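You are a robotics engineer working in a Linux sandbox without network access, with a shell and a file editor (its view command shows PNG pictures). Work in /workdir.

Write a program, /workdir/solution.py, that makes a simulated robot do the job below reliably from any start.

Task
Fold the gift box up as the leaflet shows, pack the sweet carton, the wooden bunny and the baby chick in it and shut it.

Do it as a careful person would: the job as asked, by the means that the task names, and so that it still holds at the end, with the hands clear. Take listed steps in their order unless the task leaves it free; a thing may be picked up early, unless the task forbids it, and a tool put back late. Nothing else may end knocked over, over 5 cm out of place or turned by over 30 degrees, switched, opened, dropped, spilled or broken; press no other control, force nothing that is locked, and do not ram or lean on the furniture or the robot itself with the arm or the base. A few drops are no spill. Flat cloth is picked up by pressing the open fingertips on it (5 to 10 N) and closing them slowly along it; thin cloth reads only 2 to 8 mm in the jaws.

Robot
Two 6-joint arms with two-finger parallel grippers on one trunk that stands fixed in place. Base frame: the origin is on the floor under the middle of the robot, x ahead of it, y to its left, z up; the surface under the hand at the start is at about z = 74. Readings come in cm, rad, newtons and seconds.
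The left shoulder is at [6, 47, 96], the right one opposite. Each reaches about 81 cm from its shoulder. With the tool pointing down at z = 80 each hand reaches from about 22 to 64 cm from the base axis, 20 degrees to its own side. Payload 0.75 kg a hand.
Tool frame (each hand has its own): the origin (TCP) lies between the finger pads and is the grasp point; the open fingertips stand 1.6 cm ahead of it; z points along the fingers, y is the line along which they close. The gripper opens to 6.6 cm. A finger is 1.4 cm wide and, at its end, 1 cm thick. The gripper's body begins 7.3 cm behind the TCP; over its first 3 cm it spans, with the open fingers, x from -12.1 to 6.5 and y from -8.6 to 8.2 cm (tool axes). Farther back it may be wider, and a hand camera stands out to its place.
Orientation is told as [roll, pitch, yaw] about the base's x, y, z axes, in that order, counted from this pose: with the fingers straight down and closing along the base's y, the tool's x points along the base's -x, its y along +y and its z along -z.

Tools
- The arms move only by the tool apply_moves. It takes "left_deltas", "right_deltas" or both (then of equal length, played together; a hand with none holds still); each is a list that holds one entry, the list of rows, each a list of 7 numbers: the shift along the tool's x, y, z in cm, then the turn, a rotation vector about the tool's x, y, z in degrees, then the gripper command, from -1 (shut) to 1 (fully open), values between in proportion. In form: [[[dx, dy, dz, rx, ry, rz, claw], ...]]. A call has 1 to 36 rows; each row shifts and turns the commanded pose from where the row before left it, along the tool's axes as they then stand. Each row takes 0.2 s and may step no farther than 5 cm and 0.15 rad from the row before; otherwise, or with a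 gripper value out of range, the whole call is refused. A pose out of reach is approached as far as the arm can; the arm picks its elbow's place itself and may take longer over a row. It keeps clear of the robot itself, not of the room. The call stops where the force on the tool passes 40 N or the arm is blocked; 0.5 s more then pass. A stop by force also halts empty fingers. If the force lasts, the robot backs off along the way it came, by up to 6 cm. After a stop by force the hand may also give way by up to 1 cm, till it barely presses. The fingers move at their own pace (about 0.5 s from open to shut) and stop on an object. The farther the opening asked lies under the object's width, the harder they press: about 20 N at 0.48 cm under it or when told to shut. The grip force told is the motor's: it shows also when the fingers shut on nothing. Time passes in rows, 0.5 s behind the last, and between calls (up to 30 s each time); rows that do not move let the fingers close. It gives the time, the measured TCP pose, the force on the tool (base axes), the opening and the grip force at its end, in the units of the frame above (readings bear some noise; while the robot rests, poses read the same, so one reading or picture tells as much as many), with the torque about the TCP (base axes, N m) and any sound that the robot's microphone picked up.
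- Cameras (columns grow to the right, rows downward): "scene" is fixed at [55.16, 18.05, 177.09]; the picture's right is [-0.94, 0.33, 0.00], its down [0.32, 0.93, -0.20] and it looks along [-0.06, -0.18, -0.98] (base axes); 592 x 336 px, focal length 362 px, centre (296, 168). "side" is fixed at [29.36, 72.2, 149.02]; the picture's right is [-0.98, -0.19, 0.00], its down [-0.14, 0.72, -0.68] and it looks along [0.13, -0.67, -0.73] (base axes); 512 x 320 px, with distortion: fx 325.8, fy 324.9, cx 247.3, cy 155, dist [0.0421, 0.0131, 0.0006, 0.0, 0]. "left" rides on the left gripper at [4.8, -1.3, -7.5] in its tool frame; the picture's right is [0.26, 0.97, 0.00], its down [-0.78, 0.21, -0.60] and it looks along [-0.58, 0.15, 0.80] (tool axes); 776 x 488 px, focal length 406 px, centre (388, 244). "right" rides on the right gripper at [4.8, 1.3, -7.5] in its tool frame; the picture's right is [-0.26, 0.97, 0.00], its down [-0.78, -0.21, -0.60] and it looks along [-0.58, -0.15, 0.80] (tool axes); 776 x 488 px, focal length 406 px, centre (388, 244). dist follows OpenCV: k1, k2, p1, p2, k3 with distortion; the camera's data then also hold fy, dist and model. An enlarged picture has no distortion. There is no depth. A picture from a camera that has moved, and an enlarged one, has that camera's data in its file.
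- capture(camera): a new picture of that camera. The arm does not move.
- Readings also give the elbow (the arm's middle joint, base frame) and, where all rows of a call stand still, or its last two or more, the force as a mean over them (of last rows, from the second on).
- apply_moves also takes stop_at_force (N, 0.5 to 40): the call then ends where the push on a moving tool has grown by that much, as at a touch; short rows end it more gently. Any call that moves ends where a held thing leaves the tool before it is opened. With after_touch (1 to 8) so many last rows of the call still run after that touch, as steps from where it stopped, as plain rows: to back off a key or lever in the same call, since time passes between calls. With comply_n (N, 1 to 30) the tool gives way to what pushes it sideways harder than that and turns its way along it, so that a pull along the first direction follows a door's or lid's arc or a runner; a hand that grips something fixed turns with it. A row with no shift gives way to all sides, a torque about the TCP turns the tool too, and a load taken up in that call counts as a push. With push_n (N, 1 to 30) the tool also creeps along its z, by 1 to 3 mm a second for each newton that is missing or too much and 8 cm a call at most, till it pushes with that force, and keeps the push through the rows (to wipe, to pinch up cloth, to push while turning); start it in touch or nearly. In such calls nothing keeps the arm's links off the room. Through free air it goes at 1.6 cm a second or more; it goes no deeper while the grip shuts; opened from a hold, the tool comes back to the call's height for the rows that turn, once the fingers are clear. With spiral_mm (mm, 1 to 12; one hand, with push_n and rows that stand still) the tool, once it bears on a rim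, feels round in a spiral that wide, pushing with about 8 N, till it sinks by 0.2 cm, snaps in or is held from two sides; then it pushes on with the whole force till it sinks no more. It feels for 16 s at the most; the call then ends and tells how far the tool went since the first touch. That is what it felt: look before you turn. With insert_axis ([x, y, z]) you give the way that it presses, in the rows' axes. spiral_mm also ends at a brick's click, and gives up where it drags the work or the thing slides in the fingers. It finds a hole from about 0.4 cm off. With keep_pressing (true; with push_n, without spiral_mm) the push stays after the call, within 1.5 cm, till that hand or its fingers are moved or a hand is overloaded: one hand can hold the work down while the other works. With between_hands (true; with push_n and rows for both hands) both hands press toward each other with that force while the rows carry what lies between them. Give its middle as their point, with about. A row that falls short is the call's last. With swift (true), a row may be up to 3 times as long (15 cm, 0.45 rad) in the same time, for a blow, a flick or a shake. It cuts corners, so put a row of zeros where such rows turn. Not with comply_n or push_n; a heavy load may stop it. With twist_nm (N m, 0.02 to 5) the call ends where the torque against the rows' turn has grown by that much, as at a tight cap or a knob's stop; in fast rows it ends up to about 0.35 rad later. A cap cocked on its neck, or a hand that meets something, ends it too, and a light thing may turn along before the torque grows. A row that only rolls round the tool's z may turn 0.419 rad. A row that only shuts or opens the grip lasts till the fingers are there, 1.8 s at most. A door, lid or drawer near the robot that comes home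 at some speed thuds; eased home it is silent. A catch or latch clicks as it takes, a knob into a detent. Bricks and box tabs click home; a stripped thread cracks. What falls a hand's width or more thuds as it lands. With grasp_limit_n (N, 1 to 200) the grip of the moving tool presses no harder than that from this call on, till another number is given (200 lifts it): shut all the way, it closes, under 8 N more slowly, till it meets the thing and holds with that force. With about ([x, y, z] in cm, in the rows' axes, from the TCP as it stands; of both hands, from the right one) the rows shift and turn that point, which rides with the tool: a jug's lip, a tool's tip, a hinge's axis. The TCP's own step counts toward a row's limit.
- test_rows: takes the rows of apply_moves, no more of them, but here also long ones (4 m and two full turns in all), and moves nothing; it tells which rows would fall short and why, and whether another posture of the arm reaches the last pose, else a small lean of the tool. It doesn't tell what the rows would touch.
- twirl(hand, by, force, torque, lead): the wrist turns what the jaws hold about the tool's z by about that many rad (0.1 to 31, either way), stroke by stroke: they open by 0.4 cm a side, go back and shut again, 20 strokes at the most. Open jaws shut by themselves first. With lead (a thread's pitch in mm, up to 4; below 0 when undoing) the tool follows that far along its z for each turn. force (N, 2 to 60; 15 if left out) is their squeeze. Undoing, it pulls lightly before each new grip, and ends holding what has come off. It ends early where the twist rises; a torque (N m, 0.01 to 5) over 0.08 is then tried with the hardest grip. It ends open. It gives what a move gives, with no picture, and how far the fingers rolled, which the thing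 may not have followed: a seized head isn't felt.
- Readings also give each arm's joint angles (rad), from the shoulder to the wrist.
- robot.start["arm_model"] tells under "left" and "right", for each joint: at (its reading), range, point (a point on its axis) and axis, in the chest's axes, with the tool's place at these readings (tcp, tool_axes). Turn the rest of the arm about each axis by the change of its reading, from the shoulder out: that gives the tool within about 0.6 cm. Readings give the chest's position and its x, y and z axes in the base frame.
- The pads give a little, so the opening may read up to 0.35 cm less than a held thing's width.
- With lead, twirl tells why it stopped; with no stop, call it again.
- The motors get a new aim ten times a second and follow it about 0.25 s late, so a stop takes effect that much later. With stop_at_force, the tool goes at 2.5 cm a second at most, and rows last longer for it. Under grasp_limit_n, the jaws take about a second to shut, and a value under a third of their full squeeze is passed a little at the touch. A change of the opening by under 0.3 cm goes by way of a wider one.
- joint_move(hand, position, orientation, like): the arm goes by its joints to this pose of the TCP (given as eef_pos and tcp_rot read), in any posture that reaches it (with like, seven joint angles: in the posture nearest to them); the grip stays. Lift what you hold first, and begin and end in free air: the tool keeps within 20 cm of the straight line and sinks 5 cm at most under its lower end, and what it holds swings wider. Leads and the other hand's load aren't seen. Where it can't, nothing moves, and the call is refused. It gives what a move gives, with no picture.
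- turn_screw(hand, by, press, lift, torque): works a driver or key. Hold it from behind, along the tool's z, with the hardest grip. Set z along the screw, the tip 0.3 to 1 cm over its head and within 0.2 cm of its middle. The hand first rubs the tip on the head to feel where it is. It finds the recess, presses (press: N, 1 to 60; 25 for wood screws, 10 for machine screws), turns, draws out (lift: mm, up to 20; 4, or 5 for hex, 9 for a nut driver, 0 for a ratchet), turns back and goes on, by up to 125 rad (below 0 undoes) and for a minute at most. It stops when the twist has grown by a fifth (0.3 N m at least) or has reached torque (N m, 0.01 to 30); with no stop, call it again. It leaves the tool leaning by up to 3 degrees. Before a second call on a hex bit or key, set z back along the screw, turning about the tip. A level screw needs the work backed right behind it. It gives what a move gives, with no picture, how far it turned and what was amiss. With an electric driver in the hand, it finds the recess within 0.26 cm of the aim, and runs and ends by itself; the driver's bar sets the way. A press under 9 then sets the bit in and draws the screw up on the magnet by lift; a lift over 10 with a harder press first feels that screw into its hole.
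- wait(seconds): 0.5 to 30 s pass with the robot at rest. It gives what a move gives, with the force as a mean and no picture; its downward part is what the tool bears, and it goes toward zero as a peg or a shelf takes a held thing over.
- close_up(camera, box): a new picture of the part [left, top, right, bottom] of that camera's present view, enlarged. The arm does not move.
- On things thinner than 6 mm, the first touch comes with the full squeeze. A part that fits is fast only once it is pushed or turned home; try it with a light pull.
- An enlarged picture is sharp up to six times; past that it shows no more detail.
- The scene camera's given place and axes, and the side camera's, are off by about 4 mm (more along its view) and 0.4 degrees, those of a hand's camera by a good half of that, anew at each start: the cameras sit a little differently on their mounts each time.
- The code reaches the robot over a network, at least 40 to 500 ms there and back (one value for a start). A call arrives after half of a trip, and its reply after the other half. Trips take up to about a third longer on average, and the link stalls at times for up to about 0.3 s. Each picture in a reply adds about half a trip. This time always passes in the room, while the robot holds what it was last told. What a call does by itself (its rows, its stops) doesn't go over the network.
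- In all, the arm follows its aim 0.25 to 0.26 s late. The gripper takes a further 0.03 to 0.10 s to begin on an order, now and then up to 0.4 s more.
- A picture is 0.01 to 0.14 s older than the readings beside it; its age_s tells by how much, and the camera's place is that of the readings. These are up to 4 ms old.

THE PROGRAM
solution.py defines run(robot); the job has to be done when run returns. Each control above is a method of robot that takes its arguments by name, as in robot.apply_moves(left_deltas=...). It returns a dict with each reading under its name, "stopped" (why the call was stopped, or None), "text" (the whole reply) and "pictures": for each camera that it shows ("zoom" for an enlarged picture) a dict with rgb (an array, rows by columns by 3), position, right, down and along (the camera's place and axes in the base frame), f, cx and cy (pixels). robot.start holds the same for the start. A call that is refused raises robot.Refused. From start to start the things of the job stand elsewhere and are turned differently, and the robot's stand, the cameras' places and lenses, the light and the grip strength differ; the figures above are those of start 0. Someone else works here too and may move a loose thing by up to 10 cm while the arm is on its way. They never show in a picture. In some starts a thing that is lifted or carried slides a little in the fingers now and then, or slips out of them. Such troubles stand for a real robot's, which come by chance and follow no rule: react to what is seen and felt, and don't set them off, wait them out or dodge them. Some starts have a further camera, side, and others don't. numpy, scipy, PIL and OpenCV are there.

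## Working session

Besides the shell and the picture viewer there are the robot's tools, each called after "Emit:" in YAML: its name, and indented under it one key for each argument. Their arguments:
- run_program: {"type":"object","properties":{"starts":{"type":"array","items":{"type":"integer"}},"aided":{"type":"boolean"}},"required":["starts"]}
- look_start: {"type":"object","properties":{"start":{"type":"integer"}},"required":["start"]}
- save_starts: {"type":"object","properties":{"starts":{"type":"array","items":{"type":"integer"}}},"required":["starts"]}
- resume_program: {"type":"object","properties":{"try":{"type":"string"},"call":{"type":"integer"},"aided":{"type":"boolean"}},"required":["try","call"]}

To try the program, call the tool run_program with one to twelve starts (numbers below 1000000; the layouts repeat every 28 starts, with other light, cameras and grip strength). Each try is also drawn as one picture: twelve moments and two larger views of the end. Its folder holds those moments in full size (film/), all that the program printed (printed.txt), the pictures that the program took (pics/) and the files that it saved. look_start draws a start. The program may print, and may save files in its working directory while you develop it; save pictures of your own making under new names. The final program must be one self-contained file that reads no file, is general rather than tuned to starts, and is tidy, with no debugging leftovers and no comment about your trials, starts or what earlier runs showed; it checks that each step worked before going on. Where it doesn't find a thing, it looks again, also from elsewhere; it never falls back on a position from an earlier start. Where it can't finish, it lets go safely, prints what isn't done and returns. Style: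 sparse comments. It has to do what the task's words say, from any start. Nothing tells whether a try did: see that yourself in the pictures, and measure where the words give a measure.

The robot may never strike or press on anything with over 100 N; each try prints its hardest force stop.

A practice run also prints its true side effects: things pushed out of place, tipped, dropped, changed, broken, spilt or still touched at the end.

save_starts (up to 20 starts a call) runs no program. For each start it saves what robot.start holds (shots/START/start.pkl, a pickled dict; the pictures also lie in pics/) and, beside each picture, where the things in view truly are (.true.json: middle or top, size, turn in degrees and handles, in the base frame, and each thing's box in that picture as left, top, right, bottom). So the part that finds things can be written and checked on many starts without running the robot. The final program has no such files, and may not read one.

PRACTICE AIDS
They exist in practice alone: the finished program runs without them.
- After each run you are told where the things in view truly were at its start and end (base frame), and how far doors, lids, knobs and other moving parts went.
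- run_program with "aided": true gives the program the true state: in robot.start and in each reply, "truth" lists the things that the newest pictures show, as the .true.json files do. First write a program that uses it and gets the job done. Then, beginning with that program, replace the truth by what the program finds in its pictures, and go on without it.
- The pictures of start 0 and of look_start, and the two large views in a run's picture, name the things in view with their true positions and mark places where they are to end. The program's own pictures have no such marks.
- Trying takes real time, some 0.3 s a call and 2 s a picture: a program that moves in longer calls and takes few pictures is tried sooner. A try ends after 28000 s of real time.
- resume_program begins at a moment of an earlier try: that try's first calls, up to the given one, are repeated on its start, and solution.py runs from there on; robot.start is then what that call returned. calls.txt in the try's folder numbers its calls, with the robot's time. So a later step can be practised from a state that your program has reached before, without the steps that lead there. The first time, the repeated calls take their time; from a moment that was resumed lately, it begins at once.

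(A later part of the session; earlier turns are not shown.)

```bash
cd /workdir; ./lg 260
```

```text
/workdir/runs/067_start0
cal [37.  21.1 -6.4] [36.9 21.  -6. ] [array([ 0.2,  0.2, -0.2, -1.1, -0.1,  0.6]), array([ 0.8,  0.6, -0.6, -2.6, -0.1,  0.8])] {'carton': (array([ 56.3, -11.8,  74.4]), 135), 'bunny': (array([ 49.8, -16.8,  74.4]), 314), 'chick': (array([ 44.8, -22.7,  74.4]
41 84s cpu27 3m lift the back wall: l+0.7 -> box(37.0 21.2 -6) l1.2 -> Ba2
64 131s cpu28 4m lift the back wall: l1.0 -> Ba14 box(37.2 21.0 -8)
80 162s cpu29 5m raise the back wall: l-0.6 l+-0.7 r+-4.4 ->  l-0.0 -> Ba45 box(37.6 20.8 -11)
101 217s cpu38 8m raise the back wall: l+0.8 ->  l0.8 -> Ba79
121 262s cpu39 9m move the box for the front wall: l2.6 -> Tu-2 box(41.8 12.0 -12)
133 297s cpu40 10m lift the front wall: l+0.9 ->  l1.4 -> Fr55 Ba77 box(42.0 12.0 -14)
164 346s cpu41 12m fold the back: l+1.2 ->  l1.1 -> Ba86 Li9
185 393s cpu42 14m fold the front: l1.4 -> Fr85 box(42.3 11.9 -14)
196 428s cpu44 16m move the box for the right side: l2.7 -> Li7 box(39.9 11.1 -4)
208 462s cpu44 17m fold the left back ear: l+0.7 -> Fr89 Ba83 box(40.2 11.1 -4) l0.8 -> Ba76 LBE86
227 504s cpu46 19m fold the left front ear: l0.9 -> LFE88
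237 534s cpu48 20m fold the right back ear: r+1.0 -> box(40.5 11.0 -5) r1.0 -> Ba74 RBE89
258 576s cpu49 21m fold the right front ear: r1.0 -> RFE89
269 613s cpu49 23m square the back wall: r0.5 -> Ba86
281 645s cpu50 24m lift the right side: r2.3 -> RI27
295 670s cpu51 25m raise the right side: r2.1 -> RO46 RT2 RI38
305 692s cpu51 25m roll the right side in: r0.4 -> Ba84 RO52 RT26 RI73
325 739s cpu54 27m roll the right side in: r0.4 -> RBE86 RT54 RI59 box(40.3 10.6 -6)
345 784s cpu57 29m roll the right side in: r0.6 -> Ba86 RT48 RI67
365 829s cpu59 31m roll the right side in: r0.6 -> RI65
385 873s cpu60 33m roll the right side in: r0.5 -> RT53 RI62
405 918s cpu63 35m roll the right side in: r0.5 -> 
425 964s cpu66 37m roll the right side in: r0.5 -> box(40.5 10.9 -5)
445 1009s cpu68 39m roll the right side in:
END could not roll the right side in
445 1009s cpu68
/workdir/runs/067_start12
cal [38.6 19.5  4.9] [38.  19.7  5. ] [array([ 0.1,  0.2, -0.3,  0.6, -1.9, -6.1]), array([-0.2, -0.2,  0.1,  0.3, -1.3,  1.3])] {'carton': (array([ 46.9, -23.2,  74.4]), 102), 'bunny': (array([ 55.1, -22.4,  74.4]), 102), 'chick': (array([ 62.3, -19.8,  74.4]
41 91s cpu27 3m lift the back wall: l+0.9 -> box(38.6 19.5 5) l1.2 -> Ba6
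64 140s cpu28 5m lift the back wall: l1.2 -> Ba16
79 172s cpu29 6m raise the back wall: l0.0 l+0.0 r+-26.7 ->  l0.1 -> Ba43 box(39.0 19.3 2)
END real time is up
99 227s cpu36
/workdir/runs/067_start15
cal [30.2 15.4 16.1] [30.1 15.3 16. ] [array([-0.2, -0.4,  0.4,  0.1, -0.3, -2.9]), array([-0.3,  0.2, -0.1,  1.3, -0.8,  1.1])] {'carton': (array([52.9,  1.6, 74.4]), -3), 'bunny': (array([51.5, -6.6, 74.4]), -3), 'chick': (array([ 52. , -14.4,  74.4]), 231)}
41 94s cpu27 3m lift the back wall: l+1.2 -> box(30.2 15.4 16) l1.9 -> box(30.4 15.3 14)
63 146s cpu27 5m lift the back wall: l1.9 -> Ba13 box(30.7 15.2 12) carton(18.8 -18.4 1.4 -15 t0) bunny(17.2 -26.4 1.2 -105 t0) chick(14.7 -34.1 2.0 -15 t0)
76 178s cpu28 6m raise the back wall: l1.1 -> Ba45
86 209s cpu28 7m raise the back wall: l+1.3 ->  l1.3 -> Ba79
106 262s cpu29 9m move the box for the front wall: l2.7 -> box(39.9 14.8 -17)
118 303s cpu30 11m move the box for the front wall: l2.6 -> 
127 329s cpu30 11m lift the front wall: l+0.7 ->  l0.9 [SHORT 147 ["left hand out of reach, approached as far as the arm can: row 2 (row 2: the arm would meet the robot's body; short by 0.6 cm and 0.0 rad)"] ] FAILED the left hand fell short [SHORT 148 ["left 
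END the left hand fell short
148 369s cpu33
/workdir/runs/067_start21
cal [ 34.   17.5 -11.3] [ 33.1  17.9 -10. ] [array([ 0.7, -0.3,  0.2,  1. , -4.1, -2.3]), array([-0.8, -0.5,  1. , -0.2, -0.8, -2.4])] {'carton': (array([ 49.9, -20.3,  74.4]), 56), 'bunny': (array([ 43.6, -14.9,  74.4]), 237), 'chick': (array([ 36.5, -11.1,  
41 84s cpu24 2m lift the back wall: l+0.8 -> box(34.0 17.6 -12) l1.1 -> 
66 136s cpu25 4m lift the back wall: l1.1 -> 
81 168s cpu25 6m lift the back wall: l1.0 -> Ba6 Li-2
94 197s cpu26 7m lift the back wall: l1.0 -> Ba15 Li-0 box(34.2 17.4 -14)
110 230s cpu26 8m raise the back wall: l-0.6 l+-0.5 r+-0.9 [SHORT 116 ["right hand out of reach, approached as far as the arm can: row 4 (row 4: the arm would meet the robot's body; short by 0.9 cm and 0.017 rad)"] ] FAILED the right hand fell short -> box(34.
124 264s cpu33 9m raise the back wall: l+-0.5 r+-1.1 [SHORT 128 ["right hand out of reach, approached as far as the arm can: row 4 (row 4: the arm would meet the robot's body; short by 1.3 cm and 0.017 rad)"] ] FAILED the right hand fell short -> 
135 290s cpu40 10m raise the back wall: l+-0.4 r+-1.1 -> box(34.4 17.7 -14) l-0.1 -> Ba44
154 339s cpu47 12m raise the back wall: l+1.0 ->  l1.0 -> Ba74
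174 389s cpu48 15m move the box for the front wall: l2.7 -> Ba76 box(41.5 17.0 -0)
186 425s cpu49 15m move the box for the front wall: l2.7 -> box(40.7 17.0 -0)
195 448s cpu49 16m lift the front wall: l+0.3 -> RO3 RT3 RI2 l0.4 [SHORT 213 ["left hand out of reach, approached as far as the arm can: row 2 (row 2: the arm would meet the robot's body; short by 0.8 cm and 0.0 rad)"] ] FAILED the left hand fell short [SHORT 
END the left hand fell short
214 484s cpu53
/workdir/runs/067_start25
cal [36.3 19.5 24.3] [35.7 19.3 24. ] [array([ 0.3,  0.2, -0.5, -1.4, -0.8,  2.6]), array([ 0.4,  0.2, -0.4, -0.1, -2.8,  2.2])] {'carton': (array([ 33.1, -29.2,  74.4]), 114), 'bunny': (array([ 40.9, -27.1,  74.4]), 114), 'chick': (array([ 47.8, -22.7,  74.4]
41 84s cpu25 3m lift the back wall: l+0.9 -> box(36.3 19.5 24) l1.9 -> 
65 130s cpu25 4m lift the back wall: l1.9 -> Ba13 box(36.8 19.2 21)
79 158s cpu26 5m raise the back wall: l1.1 -> Ba45 box(37.6 18.9 16)
END real time is up
89 185s cpu26
/workdir/runs/067_start27
cal [24.4 16.   9.1] [24.3 15.5  9. ] [array([ 0. ,  0.1,  0.5, -2.3, -0.3, -1.7]), array([-2.3, -0. , -0.5,  7.1,  0.8,  0.3])] {'carton': (array([ 44.5, -31.1,  74.4]), 114), 'bunny': (array([ 52.3, -28.4,  74.4]), 116), 'chick': (array([ 58.8, -24.3,  74.4]
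41 78s cpu22 14m lift the back wall: l+1.0 [SHORT 42 ["left hand out of reach, approached as far as the arm can: row 18 (row 18: the arm would meet the robot's body; short by 0.6 cm and 0.122 rad)"] ] FAILED the left hand fell short [SHORT 43 ["left hand out o
END the left hand fell short
43 89s cpu24
/workdir/runs/067_start3
cal [ 32.    2.7 -15.1] [ 32.3   2.9 -15. ] [array([-0.2, -0.4,  0.3,  1.8,  0. , -1.1]), array([ 0.4, -0.7,  0.8, -0.9, -0. , -2. ])] {'carton': (array([ 41. , -26.7,  74.4]), 18), 'bunny': (array([ 42.7, -34.8,  74.4]), 18), 'chick': (array([ 45.9, -41.7,  7
41 86s cpu24 3m lift the back wall: l+0.3 -> box(32.0 2.7 -15) l0.3 -> 
66 137s cpu27 4m lift the back wall: l0.2 -> Ba4 Li-2
79 167s cpu28 6m lift the back wall: l0.2 -> Ba11 box(32.0 2.5 -17)
92 197s cpu29 7m raise the back wall: l-0.5 l+-0.5 r+0.8 ->  r1.0 -> Ba44 Li0 box(32.9 2.8 -11)
112 246s cpu35 9m raise the back wall: l+0.9 ->  l0.9 -> Ba79
132 298s cpu36 11m move the box for the front wall: l2.2 -> box(41.9 7.1 -12)
144 335s cpu37 12m lift the front wall: l+0.9 ->  l0.9 -> Fr6
177 388s cpu38 14m lift the front wall: l1.0 -> Fr55
199 427s cpu39 16m fold the back: l+1.1 ->  l1.1 -> Ba86 Li9
220 476s cpu40 17m fold the front: l1.3 -> Fr85 box(42.2 7.0 -14)
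232 514s cpu42 19m move the box for the right side: l2.7 -> Li8 box(42.4 7.3 -4)
244 550s cpu43 19m fold the left back ear: l+0.7 -> Fr90 Ba83 l0.8 -> Ba78 LBE86
263 595s cpu46 21m fold the left front ear: l0.9 -> LFE87
274 630s cpu47 22m fold the right back ear: r+1.1 ->  r1.0 -> Ba74 RBE89
295 674s cpu48 23m fold the right front ear: r0.9 -> RFE88
307 713s cpu49 25m square the back wall: r0.9 -> Ba86
319 746s cpu50 26m lift the right side: r2.3 -> RI27
332 770s cpu50 27m raise the right side: r2.0 -> RO46 RT2 RI40
342 793s cpu51 28m roll the right side in: r0.5 -> RO52 RT28 RI72
362 840s cpu53 30m roll the right side in: r0.6 -> RT30 RI73
382 885s cpu55 32m roll the right side in: r0.7 -> box(42.3 7.0 -5)
402 931s cpu57 34m roll the right side in: r0.8 -> Li5
422 978s cpu58 36m roll the right side in: r0.8 -> RBE87 RT55 RI60
442 1023s cpu60 38m roll the right side in: r0.7 [STOP 455 stopped in row 6 (right hand): the force on the tool passed its limit ] FAILED stopped in row 6 (right hand): the force on the tool passed its limit at 40 N (the readings are from after the stop); the 
466 1082s cpu62 41m roll the right side in: r+1.2 -> Fr88 box(43.0 7.1 -6) r1.5 -> RBE89
495 1135s cpu63 43m roll the right side in:
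END could not roll the right side in
495 1135s cpu63
/workdir/runs/067_start30
cal [ 27.7   2.5 -25.2] [ 28.3   2.4 -25. ] [array([ 0. , -0.5,  0.9,  0.1,  0.3, -0.7]), array([ 0.6, -0.4,  0.2, -0.5,  0.6, -1.3])] {'carton': (array([ 41.3, -26.5,  74.4]), 116), 'bunny': (array([ 33.4, -29.4,  74.4]), 296), 'chick': (array([ 27. , -33.1, 
41 87s cpu26 3m lift the back wall: l+0.4 -> box(27.7 2.5 -25) l0.5 -> 
65 140s cpu30 5m lift the back wall: l0.3 -> box(27.7 2.5 -28)
81 173s cpu31 6m lift the back wall: l0.2 -> 
98 207s cpu32 8m lift the back wall: l0.1 l+0.2 r+1.3 ->  r1.8 -> 
124 259s cpu36 10m lift the back wall: r1.8 -> 
140 291s cpu36 11m lift the back wall: r1.8 -> 
156 323s cpu37 12m lift the back wall: r1.8 -> 
172 355s cpu37 14m lift the back wall:
END could not lift the back wall
172 355s cpu37
/workdir/runs/067_start33
cal [35.1  7.9  3.1] [34.9  8.1  3. ] [array([-1.6, -0.5,  0.1,  4.6,  0.1, -3.1]), array([ 0.7,  0.5, -0. , -2.4, -0.7, -1.8])] {'carton': (array([ 54.6, -16.4,  74.4]), 170), 'bunny': (array([ 52.1, -24.2,  74.4]), 350), 'chick': (array([ 51.2, -32. ,  74.4]
41 83s cpu26 3m lift the back wall: l+1.1 -> box(35.1 7.9 3) l1.1 -> Ba11 Li-2 box(35.4 7.7 0)
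63 126s cpu27 4m raise the back wall: l0.2 -> Ba41 Li0 Tu-3
73 155s cpu27 5m raise the back wall: l+0.8 ->  l0.9 -> Ba79
93 200s cpu29 7m move the box for the front wall: l2.7 -> Tu-5 box(41.9 8.4 -4)
105 235s cpu29 8m lift the front wall: l+0.8 ->  l0.8 [SHORT 125 ["left hand out of reach, approached as far as the arm can: row 2 (row 2: the arm would meet the robot's body; short by 1.0 cm and 0.0 rad)"] ] FAILED the left hand fell short [SHORT 126 ["left h
END the left hand fell short
126 264s cpu31
/workdir/runs/067_start47
cal [33.4 10.6 22.9] [33.7 10.3 22. ] [array([-0.7, -0. ,  0.2, -0.1,  2.1, -4.7]), array([ 1.1, -0. ,  0.1, -1. , -1.7,  0.1])] {'carton': (array([ 49.7, -30.4,  74.4]), 14), 'bunny': (array([ 48.7, -22.2,  74.4]), 195), 'chick': (array([ 45.7, -14.7,  74.4])
41 83s cpu26 3m lift the back wall: l+1.3 -> box(33.4 10.6 23) l1.9 -> 
64 129s cpu27 4m lift the back wall: l1.9 -> Ba4 Li-2
80 159s cpu27 5m lift the back wall: l1.9 -> Ba12 box(33.6 10.7 21)
95 188s cpu28 7m raise the back wall: l1.2 -> Ba45 Li1 box(34.2 10.8 17)
105 215s cpu28 8m raise the back wall: l+1.3 ->  l1.3 -> Ba79
125 259s cpu29 10m move the box for the front wall: l2.7 -> box(42.0 13.0 -8)
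137 292s cpu30 11m lift the front wall: l+0.8 ->  l1.1 -> Fr54 box(42.2 13.0 -10)
169 343s cpu32 13m fold the back: l+1.6 ->  l1.6 -> Ba86 Li10
190 390s cpu32 15m fold the front: l1.0 -> Fr84 box(42.5 12.9 -10)
202 427s cpu35 16m move the box for the right side: l2.7 -> box(36.3 13.0 -4)
214 462s cpu35 17m fold the left back ear: l+0.7 -> Fr89 Ba82 l0.9 -> Ba78 Li8 LBE86
233 507s cpu38 19m fold the left front ear: l0.8 -> LFE88
243 536s cpu39 20m fold the right back ear: r+1.0 -> box(36.6 13.1 -4) r1.1 -> Ba74 RBE88
264 579s cpu40 21m fold the right front ear: r0.9 -> RFE88
275 614s cpu41 22m square the back wall: r0.5 -> Ba86
287 647s cpu42 23m lift the right side: r2.3 -> RI29
300 670s cpu43 24m raise the right side: r1.9 -> RO44 RI39
310 693s cpu43 25m roll the right side in: r0.4 -> Ba84 RO52 RT26 RI76
330 741s cpu47 27m roll the right side in: r0.6 -> Ba86 RT58 RI41
350 787s cpu50 29m roll the right side in: r0.4 -> RT62 RI39
370 833s cpu54 31m roll the right side in: r0.4 -> RI37
390 879s cpu58 33m roll the right side in: r0.4 -> RT64
410 926s cpu62 35m roll the right side in: r0.4 -> 
430 972s cpu66 37m roll the right side in: r0.4 -> 
450 1019s cpu70 39m roll the right side in:
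END could not roll the right side in
450 1019s cpu70
/workdir/runs/067_start50
cal [38.4 10.8  7.2] [38.1 10.8  7. ] [array([ 0.1, -0.1,  0.1, -0.5, -0.7, -0.3]), array([ 0.1,  0.1,  0.2, -0.4, -1.5, -2.7])] {'carton': (array([ 43.4, -22.3,  74.4]), 165), 'bunny': (array([ 40.3, -30. ,  74.4]), 344), 'chick': (array([ 39. , -37.5,  74.4]
41 78s cpu22 2m lift the back wall: l+1.0 -> box(38.4 10.8 7) l1.0 -> 
64 122s cpu23 4m lift the back wall: l0.9 -> Ba11 Li-2
80 152s cpu23 5m raise the back wall: l0.2 -> Ba42 Li0 box(38.8 10.6 4)
90 180s cpu24 6m raise the back wall: l+1.1 ->  l1.1 -> Ba79
110 226s cpu26 8m move the box for the front wall: l2.7 -> box(42.4 12.3 0)
122 261s cpu26 9m lift the front wall: l+0.7 ->  l1.2 -> Fr55 box(42.7 12.3 -2)
153 315s cpu28 11m fold the back: l+1.8 -> Ba77 l2.1 -> Ba86 Li9
174 361s cpu29 13m fold the front: l0.9 -> Fr78 Ba83 box(44.2 11.9 -7)
185 395s cpu30 15m move the box for the right side: l2.7 -> Ba85 Li7 box(42.1 10.1 -4)
197 431s cpu31 16m fold the left back ear: l+0.8 -> Fr53 box(46.7 11.8 0 z76.8 t30) l1.0 -> Fr62 Ba63 box(41.7 5.9 14)
216 472s cpu33 17m fold the front: l+0.9 FAILED the box has moved -> box(40.1 6.0 16)
229 493s cpu34 17m fold the front: l+0.9 ->  l0.9 -> Fr94 LFE-24 RFE-24 box(40.6 6.0 14)
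247 534s cpu35 19m move the box for the right side: l2.7 -> Ba68 box(41.2 9.4 8)
259 568s cpu35 19m fold the left back ear: l+0.8 -> Fr89 box(41.5 9.5 8) l0.9 -> LBE99
278 608s cpu37 20m fold the left front ear: l1.0 -> LFE88
288 637s cpu38 21m fold the right back ear: r+0.1 ->  r0.1 -> Ba72 RBE91
309 682s cpu42 23m fold the right front ear: r0.9 -> RFE86
321 718s cpu42 24m square the back wall: r0.6 -> Ba86
333 751s cpu43 25m lift the right side: r2.0 -> RT2 RI26 box(41.8 9.5 8)
347 775s cpu44 26m raise the right side: r2.2 -> RO42 RT4 RI40
357 798s cpu44 27m roll the right side in: r1.2 -> RBE89 RO54 RT27 RI76
378 845s cpu45 30m roll the right side in: r1.3 -> RO52 RT33
398 889s cpu45 31m roll the right side in: r1.2 -> RBE92
418 932s cpu46 33m roll the right side in: r1.2 -> RFE88
438 975s cpu47 35m roll the right side in: r1.2 [STOP 452 stopped in row 2 (right hand): the force on the tool passed its limit ] FAILED stopped in row 2 (right hand): the force on the tool passed its limit at 40 N (the readings are from after the stop); the c
463 1034s cpu47 37m roll the right side in: r+1.1 -> Ba84 box(42.6 9.9 9) r1.0 -> RBE79 RT33 RI76
493 1089s cpu48 40m roll the right side in: r1.0 -> 
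513 1133s cpu49 41m roll the right side in:
END could not roll the right side in
513 1133s cpu49
/workdir/runs/067_start7
cal [37.5 15.8 -7.8] [37.9 15.8 -8. ] [array([-0. , -0.1,  0.3, -0.2,  0.8,  1.9]), array([-0. ,  0. ,  0.1, -0.4,  1.4, -3.2])] {'carton': (array([ 40. , -29.9,  74.4]), 90), 'bunny': (array([ 48.1, -30.9,  74.4]), 90), 'chick': (array([ 55.9, -29.8,  74.4]),
41 86s cpu25 3m lift the back wall: l+0.8 -> box(37.5 15.7 -8) l0.9 -> Ba3
66 135s cpu26 4m lift the back wall: l0.9 -> Ba14 box(37.9 15.4 -11)
82 167s cpu26 6m raise the back wall: l-0.6 l+-0.6 r+-2.0 ->  l-0.6 -> Ba43
END real time is up
102 219s cpu33
21:00:45
```

```bash
cd /workdir; cat m_core.py m_box.py m_motion.py
```

```text
import math
import re
from collections import Counter
from functools import cache, lru_cache

import cv2
import numpy as np
from scipy.ndimage import map_coordinates
from scipy.optimize import least_squares
from scipy.spatial.transform import Rotation

TABLE = 74.0
HANDS = ("left", "right")
TIP = 1.6  # fingertips ahead of the TCP
X, Y, Z = np.eye(3)
DOWN = np.diag([-1.0, 1.0, -1.0])
JOINTS = [0, 1, 3, 4, 5, 6]
LAG = np.array([4.8, 2.8, 8.8, 3.6, 2.3, 5.6]) / 1000  # joint friction, as the angle by which a joint trails
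LAG_LOADED = np.array([0.0, 1.4, 0.0, 0.0, 0.0, 0.0]) / 1000  # this and the next two: rad for each N m
GIVE = np.array([12.0, 3.5, 5.0, 40.0, 9.0, 40.0]) / 1000
SAG = np.array([0.0, 2.9, 2.0, 10.0, 8.0, 0.0]) / 1000


class Failed(Exception):
    pass


def unit(v):
    v = np.asarray(v, float)
    return v / np.linalg.norm(v, axis=-1, keepdims=True)


def rot(v):
    return cv2.Rodrigues(np.asarray(v, float))[0]


def turn(axis, degrees):
    return rot(np.asarray(axis, float) * np.radians(degrees))


def rotvec(R):
    return Rotation.from_matrix(R).as_rotvec()


def from_rpy(rpy):
    return Rotation.from_euler("xyz", rpy).as_matrix() @ DOWN


def cross(a, b):
    return np.array([a[1] * b[2] - a[2] * b[1], a[2] * b[0] - a[0] * b[2], a[0] * b[1] - a[1] * b[0]])


def tool_axes(along, closing):
    z = along / math.hypot(*along)
    x = cross(closing, z)
    x = x / math.hypot(*x)
    return np.array([x, cross(z, x), z]).T


class Arm:
    """Kinematics of one arm. True poses are those of the fingertips, with the joints' offsets added."""

    def __init__(self, name, start):
        m = start["arm_model"][name]
        chest = np.array([0.0, 0.0, round(start["chest position"][2], 1)])
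        self.name = name
        self.at = np.array(m["at"])[JOINTS]
        self.points = np.array(m["point"])[JOINTS] + chest
        self.axes = unit(np.array(m["axis"])[JOINTS])
        self.limits = np.array(m["range"])[JOINTS]
        self.R = Rotation.from_matrix(np.array(m["tool_axes"]).T).as_matrix()
        self.tip = np.array(m["tcp"]) + chest + TIP * self.R[:, 2]
        self.offset = np.zeros(6)
        self.measure()
        self.grip = 1.0
        self.read(start)
        self.reset()
        self.sent, self.lessons = (self.raw[0] + [0.15, 0.05, 0.9], DOWN), 0
        cam = start["pictures"][name]
        axes = self.raw[1].T @ np.column_stack([cam["right"], cam["down"], cam["along"]])
        self.told_mount = np.array([4.8, -1.3 if name == "left" else 1.3, -7.5 - TIP]), Rotation.from_matrix(axes).as_matrix()
        self.mount = self.told_mount

    def measure(self):
        tip, _, P, A = self.chain(np.zeros(6))
        self.shoulder, self.sense = P[1], np.sign(A[0, 2])
        self.upper, self.fore, self.hand = (np.linalg.norm(v) for v in (P[2] - P[1], P[4] - P[2], tip - P[4]))
        self.crook = math.atan2(*(P[2] - P[1])[::2])

    def read(self, r):
        n = self.name
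        R = from_rpy(r[n + "_tcp_rot"])
        self.raw = (np.array(r[n + "_eef_pos"]) + TIP * R[:, 2], R)
        self.q = self.ik(*self.raw, np.array(r[n + "_joint angles"])[JOINTS])[0]
        self.gap = r[n + "_finger_gap"]
        self.force = np.array(r[n + "_force"])

    def reset(self):
        self.sent = self.raw
        self.lead = np.zeros(6)
        self.q_goal = self.q.copy()
        self.push = np.zeros(3)

    def learn(self):
        """Corrects the reckoning of the commanded pose by where a move through free air has left the arm."""
        self.lessons += 1
        miss = np.clip(self.pose[0] - self.goal[0], -0.5, 0.5)
        self.sent = (self.sent[0] + miss * max(1 / (self.lessons + 1), 0.15), self.sent[1])

    def slack(self, q, force):
        """How far each joint trails its command, and how far it gives way under the arm's weight and that force."""
        p, _, P, A = self.chain(q)
        masses = np.array([(P[1] + P[2]) / 2, (P[2] + P[4]) / 2, 0.6 * P[4] + 0.4 * p])
        borne = np.array([7.8, 6.9, 8.8]) * (np.arange(6)[:, None] <= [1, 2, 4])
        lever = borne @ masses - borne.sum(1)[:, None] * P
        weight = (lever[:, 0] * A[:, 1] - lever[:, 1] * A[:, 0]) / 100
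        return LAG + LAG_LOADED * np.abs(weight), SAG * weight - GIVE * (np.cross(A, p - P) @ force) / 100

    def chain(self, q):
        R, t, P, A = np.eye(3), np.zeros(3), np.empty((6, 3)), np.empty((6, 3))
        for i in range(6):
            P[i], A[i] = R @ self.points[i] + t, R @ self.axes[i]
            R = R @ rot(self.axes[i] * (q[i] - self.at[i]))
            t = P[i] - R @ self.points[i]
        return R @ self.tip + t, R @ self.R, P, A

    def fk(self, q):
        return self.chain(q)[:2]

    def ik(self, p, R, q):
        q = np.array(q, float)
        for _ in range(25):
            p0, R0, P, A = self.chain(q)
            e = np.r_[p - p0, 20 * cv2.Rodrigues(R @ R0.T)[0].ravel()]
            if np.abs(e).max() < 2e-3:
                break
            J = np.vstack([np.cross(A, p0 - P).T, 20 * A.T])
            d = J.T @ np.linalg.solve(J @ J.T + 0.05 * np.eye(6), e)
            q = np.clip(q + d * min(1.0, 0.4 / np.abs(d).max()), *self.limits.T)
        return q, np.abs(e).max()

    def posture(self, p, R):
        """Joint angles for this pose with the elbow up and the wrist bent down, how far it is out of reach, and the elbow."""
        x, y, z = p - self.hand * R[:, 2] - self.shoulder
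        r, heading, a, b = math.hypot(x, y), math.atan2(y, x), self.upper, self.fore
        bend = math.acos(min(max((r * r + z * z - a * a - b * b) / (2 * a * b), -1), 1))
        rise = math.atan2(r, z) - math.atan2(b * math.sin(bend), a + b * math.cos(bend))
        ch, sh, c, s = math.cos(heading), math.sin(heading), math.cos(rise + bend), math.sin(rise + bend)
        W = np.array([[ch * c, sh * c, -s], [-sh, ch, 0], [ch * s, sh * s, c]]) @ R
        q = np.array([self.sense * heading, rise - self.crook, bend + self.crook, self.sense * math.atan2(W[1, 2], W[0, 2]),
                      math.acos(min(W[2, 2], 1)), self.sense * math.atan2(W[2, 1], -W[2, 0])])
        elbow = self.shoulder + a * np.array([ch * math.sin(rise), sh * math.sin(rise), math.cos(rise)])
        return q, max(math.hypot(r, z) - a - b, 0), elbow

    @property
    def pose(self):
        return self.fk(self.q + self.offset)

    @property
    def goal(self):
        return self.fk(self.q_goal + self.offset)

    def camera(self, q=None):
        p, R = self.fk((self.q if q is None else q) + self.offset)
        return p + R @ self.mount[0], R @ self.mount[1]
from m_core import *

# ---------------------------------------------------------------- the box
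# Box frame: origin under the middle of the floor, x toward the lid, y to the left; z = 0 is the card's mid-plane.
CARD = 0.2
LONG, WIDE, HIGH = 9.07, 5.35, 6.0
LID_AT, TUCK_AT, EAR_AT, WING_AT, TOP_AT, INNER_AT = 11.35, 21.83, 8.85, 8.27, 15.07, 15.57


def mirrored(half):
    return half + [(x, -y) for x, y in half[::-1]]


def box_panels():
    """name: (parent, point on the crease, its axis, outline in the flat blank)"""
    panels = {
        "floor": (None, (0, 0), Z, mirrored([(WIDE, LONG), (-WIDE, LONG)])),
        "front": ("floor", (-WIDE, 0), Y, mirrored([(-10.24, 0.2), (-10.55, 0.8), (-11.33, 1.1), (-11.33, EAR_AT), (-WIDE, EAR_AT)])),
        "back": ("floor", (WIDE, 0), -Y, mirrored([(LID_AT, EAR_AT), (WIDE, EAR_AT)])),
        "lid": ("back", (LID_AT, 0), -Y, mirrored([(TUCK_AT, WING_AT), (LID_AT, WING_AT)])),
        "tuck": ("lid", (TUCK_AT, 0), -Y, mirrored([(27.26, 5.62), (27.1, 6.48), (26.62, 7.18), (25.92, 7.66), (25.06, 7.84), (TUCK_AT, 7.84)])),
    }
    ear = [(11.17, EAR_AT), (11.0, 11.32), (9.57, 13.78), (5.97, 13.78), (5.58, 13.42), (5.58, EAR_AT)]
    wing = [(21.34, WING_AT), (19.49, 13.44), (15.94, 13.44), (14.63, 12.55), (13.51, 11.65), (12.62, 10.76), (12.03, 9.87), (11.7, 9.0), (11.58, WING_AT)]
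    sides = [
        ("front ear", "front", EAR_AT, [(-x, y) for x, y in ear]),
        ("back ear", "back", EAR_AT, ear),
        ("wing", "lid", WING_AT, wing),
        ("outer", "floor", LONG, [(5.44, LONG), (5.44, TOP_AT), (-5.44, TOP_AT), (-5.44, LONG)]),
        ("top", "outer", TOP_AT, [(5.1, TOP_AT), (5.1, INNER_AT), (-5.1, INNER_AT), (-5.1, TOP_AT)]),
        ("inner", "top", INNER_AT, [(5.1, INNER_AT), (4.85, 21.38), (3.9, 21.38), (3.7, 21.58), (1.95, 21.58), (1.75, 21.38), (-1.75, 21.38),
                                    (-1.95, 21.58), (-3.7, 21.58), (-3.9, 21.38), (-4.85, 21.38), (-5.1, INNER_AT)]),
    ]
    for side, s in zip(HANDS, (1, -1)):
        for name, parent, at, outline in sides:
            parent = parent if parent in panels else f"{side} {parent}"
            panels[f"{side} {name}"] = (parent, (0, s * at), s * X, [(x, s * y) for x, y in outline])
    return panels


PANELS = box_panels()
NAMES = list(PANELS)
INDEX = {name: i for i, name in enumerate(NAMES)}
GRID = 20  # cells a cm in the map of the flat blank


def flat_map():
    labels = np.full((44 * GRID, 48 * GRID), -1, np.int32)
    for i, (_, _, _, outline) in enumerate(PANELS.values()):
        corners = ((np.array(outline) + [14, 24]) * GRID - 0.5)[:, ::-1]
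        cv2.fillPoly(labels, [np.round(corners * 16).astype(np.int32)], i, shift=4)
    return labels


LABELS = flat_map()


def label_at(x, y):
    i = np.clip(((x + 14) * GRID).astype(int), 0, LABELS.shape[0] - 1)
    j = np.clip(((y + 24) * GRID).astype(int), 0, LABELS.shape[1] - 1)
    return LABELS[i, j]


def edge_samples(step=0.45):
    """Points along the panels' edges: panel, place, direction and outward normal, in the flat blank."""
    out = []
    for i, (_, _, _, outline) in enumerate(PANELS.values()):
        poly = np.c_[outline, np.zeros(len(outline))]
        sign = np.sign(np.cross(poly, np.roll(poly, -1, 0))[:, 2].sum())
        for a, b in zip(poly, np.roll(poly, -1, 0)):
            length = np.linalg.norm(b - a)
            n = int((length - 0.4) / step)
            for s in 0.2 + (np.arange(n) + 0.5) / max(n, 1) * (length - 0.4):
                t = (b - a) / length
                out.append((i, a + s * t, t, sign * np.cross(t, Z)))
    return [np.array(column) for column in zip(*out)]


EDGE_PANEL, EDGE_AT, EDGE_ALONG, EDGE_OUT = edge_samples()


class Box:
    """state: x, y, yaw, then the fold of each crease; angles in degrees."""

    def __init__(self, state):
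        self.state = np.array(state, float)
        n = len(NAMES)
        self.R, self.t = np.empty((n, 3, 3)), np.empty((n, 3))
        self.R[0], self.t[0] = turn(Z, state[2]), [state[0], state[1], TABLE + CARD / 2]
        for i in range(1, n):
            parent, at, axis, _ = PANELS[NAMES[i]]
            k, at = INDEX[parent], np.array([*at, 0.0])
            self.R[i] = self.R[k] @ turn(axis, state[2 + i])
            self.t[i] = self.t[k] + (self.R[k] - self.R[i]) @ at

    def __getitem__(self, name):
        return self.state[2 + INDEX[name]]

    def over(self, side):
        """How far a side's inner wall is rolled over its outer wall."""
        return self[f"{side} top"] + self[f"{side} inner"]

    def placed(self, place):
        return Box(np.r_[place, self.state[3:]])

    def folded(self, folds):
        state = self.state.copy()
        for name, angle in folds.items():
            state[2 + INDEX[name]] = angle
        return box_of(tuple(state))

    def point(self, p, panel="floor"):
        i = INDEX[panel]
        return np.asarray(p, float) @ self.R[i].T + self.t[i]

    def vector(self, v, panel="floor"):
        return np.asarray(v, float) @ self.R[INDEX[panel]].T

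    def local(self, p, panel="floor"):
        i = INDEX[panel]
        return (np.asarray(p, float) - self.t[i]) @ self.R[i]

    def edges(self, k, lift):
        R = self.R[EDGE_PANEL[k]]
        return np.einsum("nij,nj->ni", R, EDGE_AT[k]) + R[:, :, 2] * lift[:, None] + self.t[EDGE_PANEL[k]]

    def cast(self, origin, rays, panels=None):
        """The first panel that each ray meets (-1 for none) and how far along the ray it lies."""
        label, depth = np.full(len(rays), -1), np.full(len(rays), np.inf)
        for i in range(len(NAMES)) if panels is None else panels:
            o, d = (origin - self.t[i]) @ self.R[i], rays @ self.R[i]
            s = np.clip(-o[2] / (d[:, 2] + 1e-12), -1e4, 1e4)
            hit = (label_at(o[0] + s * d[:, 0], o[1] + s * d[:, 1]) == i) & (s > 0) & (s < depth)
            label[hit], depth[hit] = i, s[hit]
        return label, depth


@lru_cache(500)
def box_of(state):
    return Box(state)


def flat_box(x, y, yaw):
    return Box(np.r_[x, y, yaw, np.zeros(len(NAMES) - 1)])
from m_room import *
from m_vision import *

# ---------------------------------------------------------------- motion
OTHER = {"left": "right", "right": "left"}
SIDE = {"left": 1, "right": -1}


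def way(p=None, R=None, grip=None, push=(0, 0, 0), speed=None):
    """A waypoint: the fingertips' place, the tool's axes, the grip, the force that the tool is to exert, and cm/s."""
    return p, R, grip, np.asarray(push, float), speed


def ease(arm, q, miss):
    """How far a posture is from the joints' limits, a stretched elbow and a straight wrist, on the scale of a clearance."""
    inside = np.minimum(q - arm.limits[:, 0], arm.limits[:, 1] - q).min()
    return min(8 * inside - 1.2, 40 * inside - 2.5, 8 * (q[2] - 0.35), 10 * abs(q[4]) - 2) - 2 * miss


class Motion:
    def __init__(self, robot):
        self.robot = robot
        self.arms = {h: Arm(h, robot.start) for h in HANDS}
        self.reply = robot.start
        self.box = None
        self.carrying = False
        self.trail = {h: [] for h in HANDS}
        self.clicks = 0
        self.things = np.zeros((0, 4), np.float32)

    def call(self, name, **args):
        r = self.reply = getattr(self.robot, name)(**args)
        if "left_eef_pos" in r:
            for arm in self.arms.values():
                arm.read(r)
        self.clicks += r["text"].count("click")
        return r

    def steps(self, arm, points, start=None):
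        """Cuts waypoints into one step (true joint angles, grip, force) for each row."""
        q, grip, push = start or (arm.q_goal + arm.offset, arm.grip, arm.push)
        a = (*arm.fk(q), grip, push, 15)
        out = []
        for w in points:
            b = [old if new is None else new for old, new in zip(a, way(*w))]
            v = rotvec(b[1] @ a[1].T)
            n = max(1, int(np.ceil(max(np.linalg.norm(b[0] - a[0]) / (0.2 * b[4]), np.linalg.norm(v) / 0.1, np.linalg.norm(b[3] - a[3]) / 9) - 1e-3)))
            for t in np.arange(1, n + 1) / n:
                q, miss = arm.ik(a[0] + (b[0] - a[0]) * t, rot(v * t) @ a[1], q)
                if miss > 0.05:
                    raise Failed(f"the {arm.name} hand can't reach {np.round(b[0], 1)}")
                out.append((q, a[2] + (b[2] - a[2]) * t, a[3] + (b[3] - a[3]) * t))
            a = b
        return out

    def rows(self, arm, steps):
        rows, states = [], []
        q0, (p0, R0), lead, jaws = arm.q_goal, arm.sent, arm.lead, arm.grip
        for q, grip, push in steps:
            q = q - arm.offset
            lag, sag = arm.slack(q, push)
            lead = np.clip(lead + 5 * (q - q0), -lag, lag)
            p, R = arm.fk(q + lead - sag)
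            shift, v = R0.T @ (p - TIP * R[:, 2] - p0) + TIP * Z, rotvec(R0.T @ R)
            shift, v = shift / max(1, np.linalg.norm(shift) / 4.95), v / max(1, np.linalg.norm(v) / 0.148)
            R = R0 @ rot(v)
            p = p0 + R0 @ (shift - TIP * Z) + TIP * R[:, 2]
            if abs(grip - jaws) > 0.1 or abs(grip) > 0.999:
                jaws = float(np.clip(grip, -1, 1))
            rows.append([*map(float, shift), *map(float, np.degrees(v)), jaws])
            q0, p0, R0 = q, p, R
            states.append((q, lead, (p, R), jaws, push))
        return rows, states

    def play(self, plans, **args):
        """Runs steps, the same number for each hand. Card that springs from a finger does not end the move."""
        while n := min(36, *map(len, plans.values())):
            held = {h: (arm.q_goal + arm.offset, arm.grip, arm.push) for h, arm in self.arms.items() if arm.push.any()}
            parts = {h: self.rows(self.arms[h], steps[:n]) for h, steps in plans.items()}
            r = self.call("apply_moves", **{h + "_deltas": [rows] for h, (rows, _) in parts.items()}, **args)
            if row := re.search(r"row (\d+)", r["stopped"] or ""):
                n = min(n, max(int(row[1]), 1))
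            for h, (_, states) in parts.items():
                arm = self.arms[h]
                arm.q_goal, arm.lead, arm.sent, arm.grip, arm.push = states[n - 1]
                self.trail[h] += plans[h][:n]
            short = [h for h in plans if f"{h} hand out of reach" in r["text"]]
            for h in HANDS if r["stopped"] else short:
                self.arms[h].reset()
            if short:
                raise Failed(f"the {short[0]} hand fell short")
            if r["stopped"] and (self.carrying or "left the tool" not in r["stopped"]):
                raise Failed(r["stopped"])
            plans = {h: steps[n - bool(r["stopped"]):] for h, steps in plans.items()}
            if r["stopped"]:
                plans = {h: [step] * min(map(len, plans.values())) for h, step in held.items()} | plans

    def move(self, h, *points, **args):
        self.play({h: self.steps(self.arms[h], points)}, **args)

    def wait(self, seconds):
        self.call("wait", seconds=seconds)

    def back_out(self, h):
        """Takes a hand back along the way that it has come since it left free air."""
        trail = [(q, grip, np.zeros(3)) for q, grip, _ in self.trail[h][::-1]]
        self.play({h: trail}, grasp_limit_n=200)
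        self.trail[h] = []

    def obstacles(self, h):
        other = self.arms[OTHER[h]]
        return np.concatenate([self.things, arm_cloud(other, *other.goal, other.grip)] + ([box_cloud(self.box)] if self.box else []))

    def swing(self, arm, q0, q1, grip):
        """Steps from one posture to another, by the joints."""
        t = np.linspace(0, 1, 30)
        poses = [arm.fk(q0 + (q1 - q0) * s) for s in t]
        cost = np.cumsum([0] + [max(np.linalg.norm(b[0] - a[0]) / 4.0, np.linalg.norm(rotvec(b[1] @ a[1].T)) / 0.12, np.abs(q1 - q0).max() / 29 / 0.2)
                                for a, b in zip(poses, poses[1:])]) + 1e-6 * t
        marks = np.r_[np.linspace(0, cost[-1], 2 + int(cost[-1]))[1:-1], np.maximum(cost[-1] - np.array([0.35, 0.08]), cost[-1] * 0.6), cost[-1]]
        return [(q0 + (q1 - q0) * s, grip, np.zeros(3)) for s in np.interp(np.sort(marks), cost, t)]

    def route(self, h, p, R, grip, load=0):
        """Steps through free air to that pose, by the first of some detours that keeps clear of everything."""
        arm = self.arms[h]
        cloud = self.obstacles(h)
        q0, (q1, miss) = arm.q_goal + arm.offset, arm.ik(p, R, arm.posture(p, R)[0])
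        if miss > 0.02:
            raise Failed(f"the {h} hand can't reach {np.round(p, 1)}")

        def room_at(q):
            tip, axes, P, _ = arm.chain(q)
            return min(clearance(arm, tip, axes, grip_of(load) if load else grip, cloud, P[2], load > 0), tip[2] - TABLE), tip

        ends = [(q0, *arm.fk(q0)), (q1, p, R)]
        room = [min(room_at(q)[0], 2.0) - 0.1 for q, _, _ in ends]
        rng = np.random.default_rng(0)
        # a detour leads from either end back along the tool, to the hand's own side, up and toward the robot
        detours = [(0, 0, 0, 0), (0, 0, 6, 0), (6, 0, 0, 0), (5, 0, 8, 0), (10, 0, 0, 0), (0, 10, 6, 0), (3, 12, 5, 4), (5, 0, 16, 0), (6, 14, 12, 0), (6, 22, 16, 0)]
        detours = [np.array([d, d]) for d in detours]
        best = (-np.inf, None, None)
        for i in range(70):
            detour = detours[i] if i < len(detours) else best[2] + rng.normal(size=(2, 4)) * [3, 6, 4, 3] * (rng.random((2, 4)) < 0.5)
            vias = [arm.ik(e - back * A[:, 2] + [-near, SIDE[h] * aside, up], A, q)[0] for (q, e, A), (back, aside, up, near) in zip(ends, detour) if i]
            path = [q0, *vias, q1]
            legs = [self.swing(arm, a, b, grip) for a, b in zip(path, path[1:])]
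            steps = [s for leg in legs[:-1] for s in leg[:-3] + leg[-1:]] + legs[-1]
            margin = np.inf
            for q, _, _ in steps:
                near, tip = room_at(q)
                need = min(2.0, *(r + 0.25 * np.linalg.norm(tip - e[1]) for r, e in zip(room, ends)))
                margin = min(margin, near - need)
                if margin < best[0]:
                    break
            if margin > best[0]:
                best = (margin, steps, detour)
            if best[0] > -0.02 * i:
                break
        if best[0] < -1.2:
            raise Failed(f"the {h} hand has no free way to {np.round(p, 1)}")
        return best[1]

    def travel(self, h, p, R, grip=None, load=0):
        arm = self.arms[h]
        if grip is not None and grip < arm.grip:
            self.play({h: [(arm.q_goal + arm.offset, grip, np.zeros(3))]})
        steps = self.route(h, p, R, arm.grip if grip is None else grip, load)
        self.trail[h] = []
        self.play({h: steps})
        self.trail[h] = steps[-1:]
        arm.learn()

    def settle(self, h, within=0.15):
        arm = self.arms[h]
        for _ in range(3):
            if np.linalg.norm(arm.pose[0] - arm.goal[0]) < within:
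                break
            q, arm.q_goal = arm.q_goal + arm.offset, arm.q.copy()
            self.play({h: [(q, arm.grip, np.zeros(3))]})
            arm.learn()
```

```bash
cd /workdir; awk '/lift the right side/{f=1} f' runs/067_start0/verbose.txt | head -75 | cut -c1-200
```

```text
281 645s cpu50 24m lift the right side:
   chose right 2.3 [0. 0.] []
   285 r 0.8 -23.5 0.05 e 0.1 -0.0 -0.1 f -1 0 7 g0.0  
   286 r 0.8 -22.4 0.06 e 0.1 -0.0 0.0 f -3 -8 5 g0.0  
   287 r 0.8 -22.4 0.06 e 0.1 -0.0 0.0 f -4 -9 5 g0.0  
   288 r 1.4 -19.4 4.46 e 0.7 -0.6 -0.3 f -2 -7 6 g0.0 RT5 RI51 
   290 r 0.9 -24.6 2.36 e 0.2 -0.1 -0.2 f 3 3 -2 g0.0 RT0 RI27 
 -> RI27

295 670s cpu51 25m raise the right side:
   chose right 2.1 [ 0.  0. 28.] []
   299 r 0.2 -6.8 7.69 e 0.2 0.0 0.5 f -1 -3 2 g0.0 RO88 RT10 RI66 
   300 r 0.4 -15.5 6.53 e 0.4 0.1 -0.1 f 3 4 -1 g0.0 RO41 RT2 RI38 
   301 r travel RO46
 -> RO46 RT2 RI38

305 692s cpu51 25m roll the right side in:
   chose right 0.4 [ -0.5  13.7  24.6 180. ] []
   308 r travel RI36
   309 r -0.2 -10.9 7.17 e 0.3 -0.2 -0.0 f -2 -6 2 g2.9 RBE90 RO90 RT7 RI47 
   310 r -0.2 -10.5 6.83 e 0.3 0.3 0.3 f 1 -3 11 g3.0 RT21 RI68 
   312 r -0.2 -10.4 6.81 e 0.3 0.4 0.3 f 2 1 5 g2.9 RT31 RI57 
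   313 r -0.1 -9.5 6.77 e 0.4 -0.1 0.4 f -3 -8 3 g2.9 RI61 
   314 r -0.2 -8.3 5.59 e 0.3 0.1 0.4 f -2 -7 3 g2.5 RT40 RI82 
   315 r -0.2 -8.3 4.58 e 0.2 0.1 0.4 f 0 0 4 g2.0 RT38 RI107 
   316 r -0.2 -8.8 3.88 e 0.3 -0.0 0.2 f -2 -4 0 g1.6 RT34 RI128 
   317 r -0.2 -9.0 3.89 e 0.3 -0.1 -0.0 f 3 6 -4 g0.6 RT49 
   318 r -0.3 -9.0 2.34 e 0.1 -0.2 -0.4 f 2 3 5 g0.6 RT54 RI125 
   319 r -2.2 -8.8 7.85 e 0.1 0.0 0.1 f 3 6 -1 g2.5 Ba84 RBE89 RO60 RT26 RI77 
   321 r travel RO52 RI73
 -> Ba84 RO52 RT26 RI73

325 739s cpu54 27m roll the right side in:
   chose right 0.4 [ -0.3  15.3  25.4 180. ] []
   329 r -0.2 -9.9 6.61 e 0.2 -0.0 0.0 f -2 -6 0 g3.0 RO68 RI79 
   330 r -0.2 -10.5 6.42 e 0.1 0.3 -0.1 f 3 -2 9 g3.0 RO62 RT28 RI85 
   332 r -0.3 -10.6 6.44 e 0.1 0.2 -0.1 f -0 -3 2 g3.0 RBE85 
   333 r -0.0 -9.5 6.47 e 0.3 -0.1 0.5 f -2 -7 5 g3.0 RBE89 RO71 RT30 RI81 
   334 r 0.4 -8.1 6.78 e 0.7 0.3 1.6 f -2 -6 11 g2.6 RO86 RT33 RI73 
   335 r 0.4 -7.7 6.48 e 0.7 0.7 2.3 f 2 2 12 g2.1 RO89 RT88 
   336 r 0.4 -7.9 6.44 e 0.7 0.8 2.8 f -2 -0 15 g1.5 RFE92 RBE91 RT91 
   337 r 0.5 -8.5 6.37 e 0.8 0.3 2.5 f 1 -0 10 g0.0 RFE94 RT93 RI71 
   338 r 0.5 -8.4 6.32 e 0.8 0.4 3.6 f -6 -9 33 g0.0 RBE93 RT95 RI69 
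   339 r -2.4 -8.8 7.86 e -0.1 -0.0 0.2 f 3 6 -1 g2.5 RFE89 RBE86 RO52 RT54 RI59 box(40.3 10.6 -6) 
 -> RBE86 RT54 RI59 box(40.3 10.6 -6)

345 784s cpu57 29m roll the right side in:
   chose right 0.6 [ -0.4  14.4  23.5 180. ] []
   349 r -0.3 -9.7 6.35 e 0.1 -0.1 0.1 f -3 -5 2 g3.0 RBE96 RO56 RI62 
   350 r -0.4 -10.6 6.50 e -0.0 0.3 0.0 f 1 -3 9 g3.0 Ba86 RBE84 RO51 RT48 RI68 
   352 r -0.4 -10.6 6.53 e -0.1 0.2 0.1 f -1 -4 2 g3.0  
   353 r -0.4 -9.4 6.49 e -0.0 0.0 0.3 f -5 -8 4 g2.9 RFE118 RBE115 RO59 RT46 RI70 
   354 r -0.3 -8.2 6.29 e 0.1 0.2 1.1 f -6 -11 11 g2.5 Ba88 RFE141 RBE139 RO65 RT44 
   355 r -0.2 -8.1 6.29 e 0.2 0.4 2.1 f -6 -8 20 g2.3 RT52 RI62 
   356 r -0.1 -7.9 6.34 e 0.2 0.8 2.7 f -5 -2 19 g1.6 RFE145 RBE144 RO68 RT62 RI50 
   357 r -0.1 -8.3 6.34 e 0.2 0.6 2.4 f -1 3 9 g0.0 RFE89 RO73 
   358 r -0.1 -8.2 6.26 e 0.2 0.6 3.5 f -11 -13 32 g0.0 RT66 RI45 
   359 r -2.3 -8.7 7.78 e -0.1 0.1 0.0 f 3 7 -1 g2.5 Ba86 RFE88 RBE86 RO52 RT48 RI67 
 -> Ba86 RT48 RI67

365 829s cpu59 31m roll the right side in:
   chose right 0.6 [ -0.3  15.1  24.4 180. ] []
   369 r -0.3 -9.6 6.37 e -0.0 -0.0 0.1 f -2 -6 3 g3.0 RFE92 RBE98 RO56 
   370 r -0.4 -10.4 6.50 e -0.1 0.5 0.0 f 3 -1 7 g3.0 RFE89 RBE84 RO52 
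   372 r -0.4 -10.4 6.55 e -0.2 0.4 0.1 f -1 -2 1 g3.0 RI69 
   373 r -0.4 -9.4 6.45 e -0.2 -0.0 0.4 f -4 -9 4 g2.9 RFE123 RBE118 RO59 RT46 
   374 r -0.3 -8.1 6.31 e -0.0 0.3 1.1 f -6 -10 9 g2.6 Ba89 RFE140 RBE137 RO66 
   375 r -0.3 -8.0 6.32 e 0.0 0.5 2.1 f -5 -4 20 g2.4 RBE140 RT56 RI57 
   376 r -0.2 -8.0 6.32 e 0.0 0.7 2.7 f -4 -2 19 g1.7 RFE145 RBE144 RO68 RT63 RI50 
   377 r -0.2 -8.3 6.35 e 0.1 0.5 2.4 f -2 -0 10 g0.0 Ba86 RBE89 RO74 RI48 
   378 r -0.1 -8.1 6.26 e 0.1 0.7 3.5 f -9 -10 31 g0.0 RBE91 RT73 RI36 
   379 r -2.2 -8.7 7.82 e -0.1 0.1 0.1 f 2 6 -2 g2.5 RFE89 RBE86 RO52 RT50 RI65 
 -> RI65

385 873s cpu60 33m roll the right side in:
```

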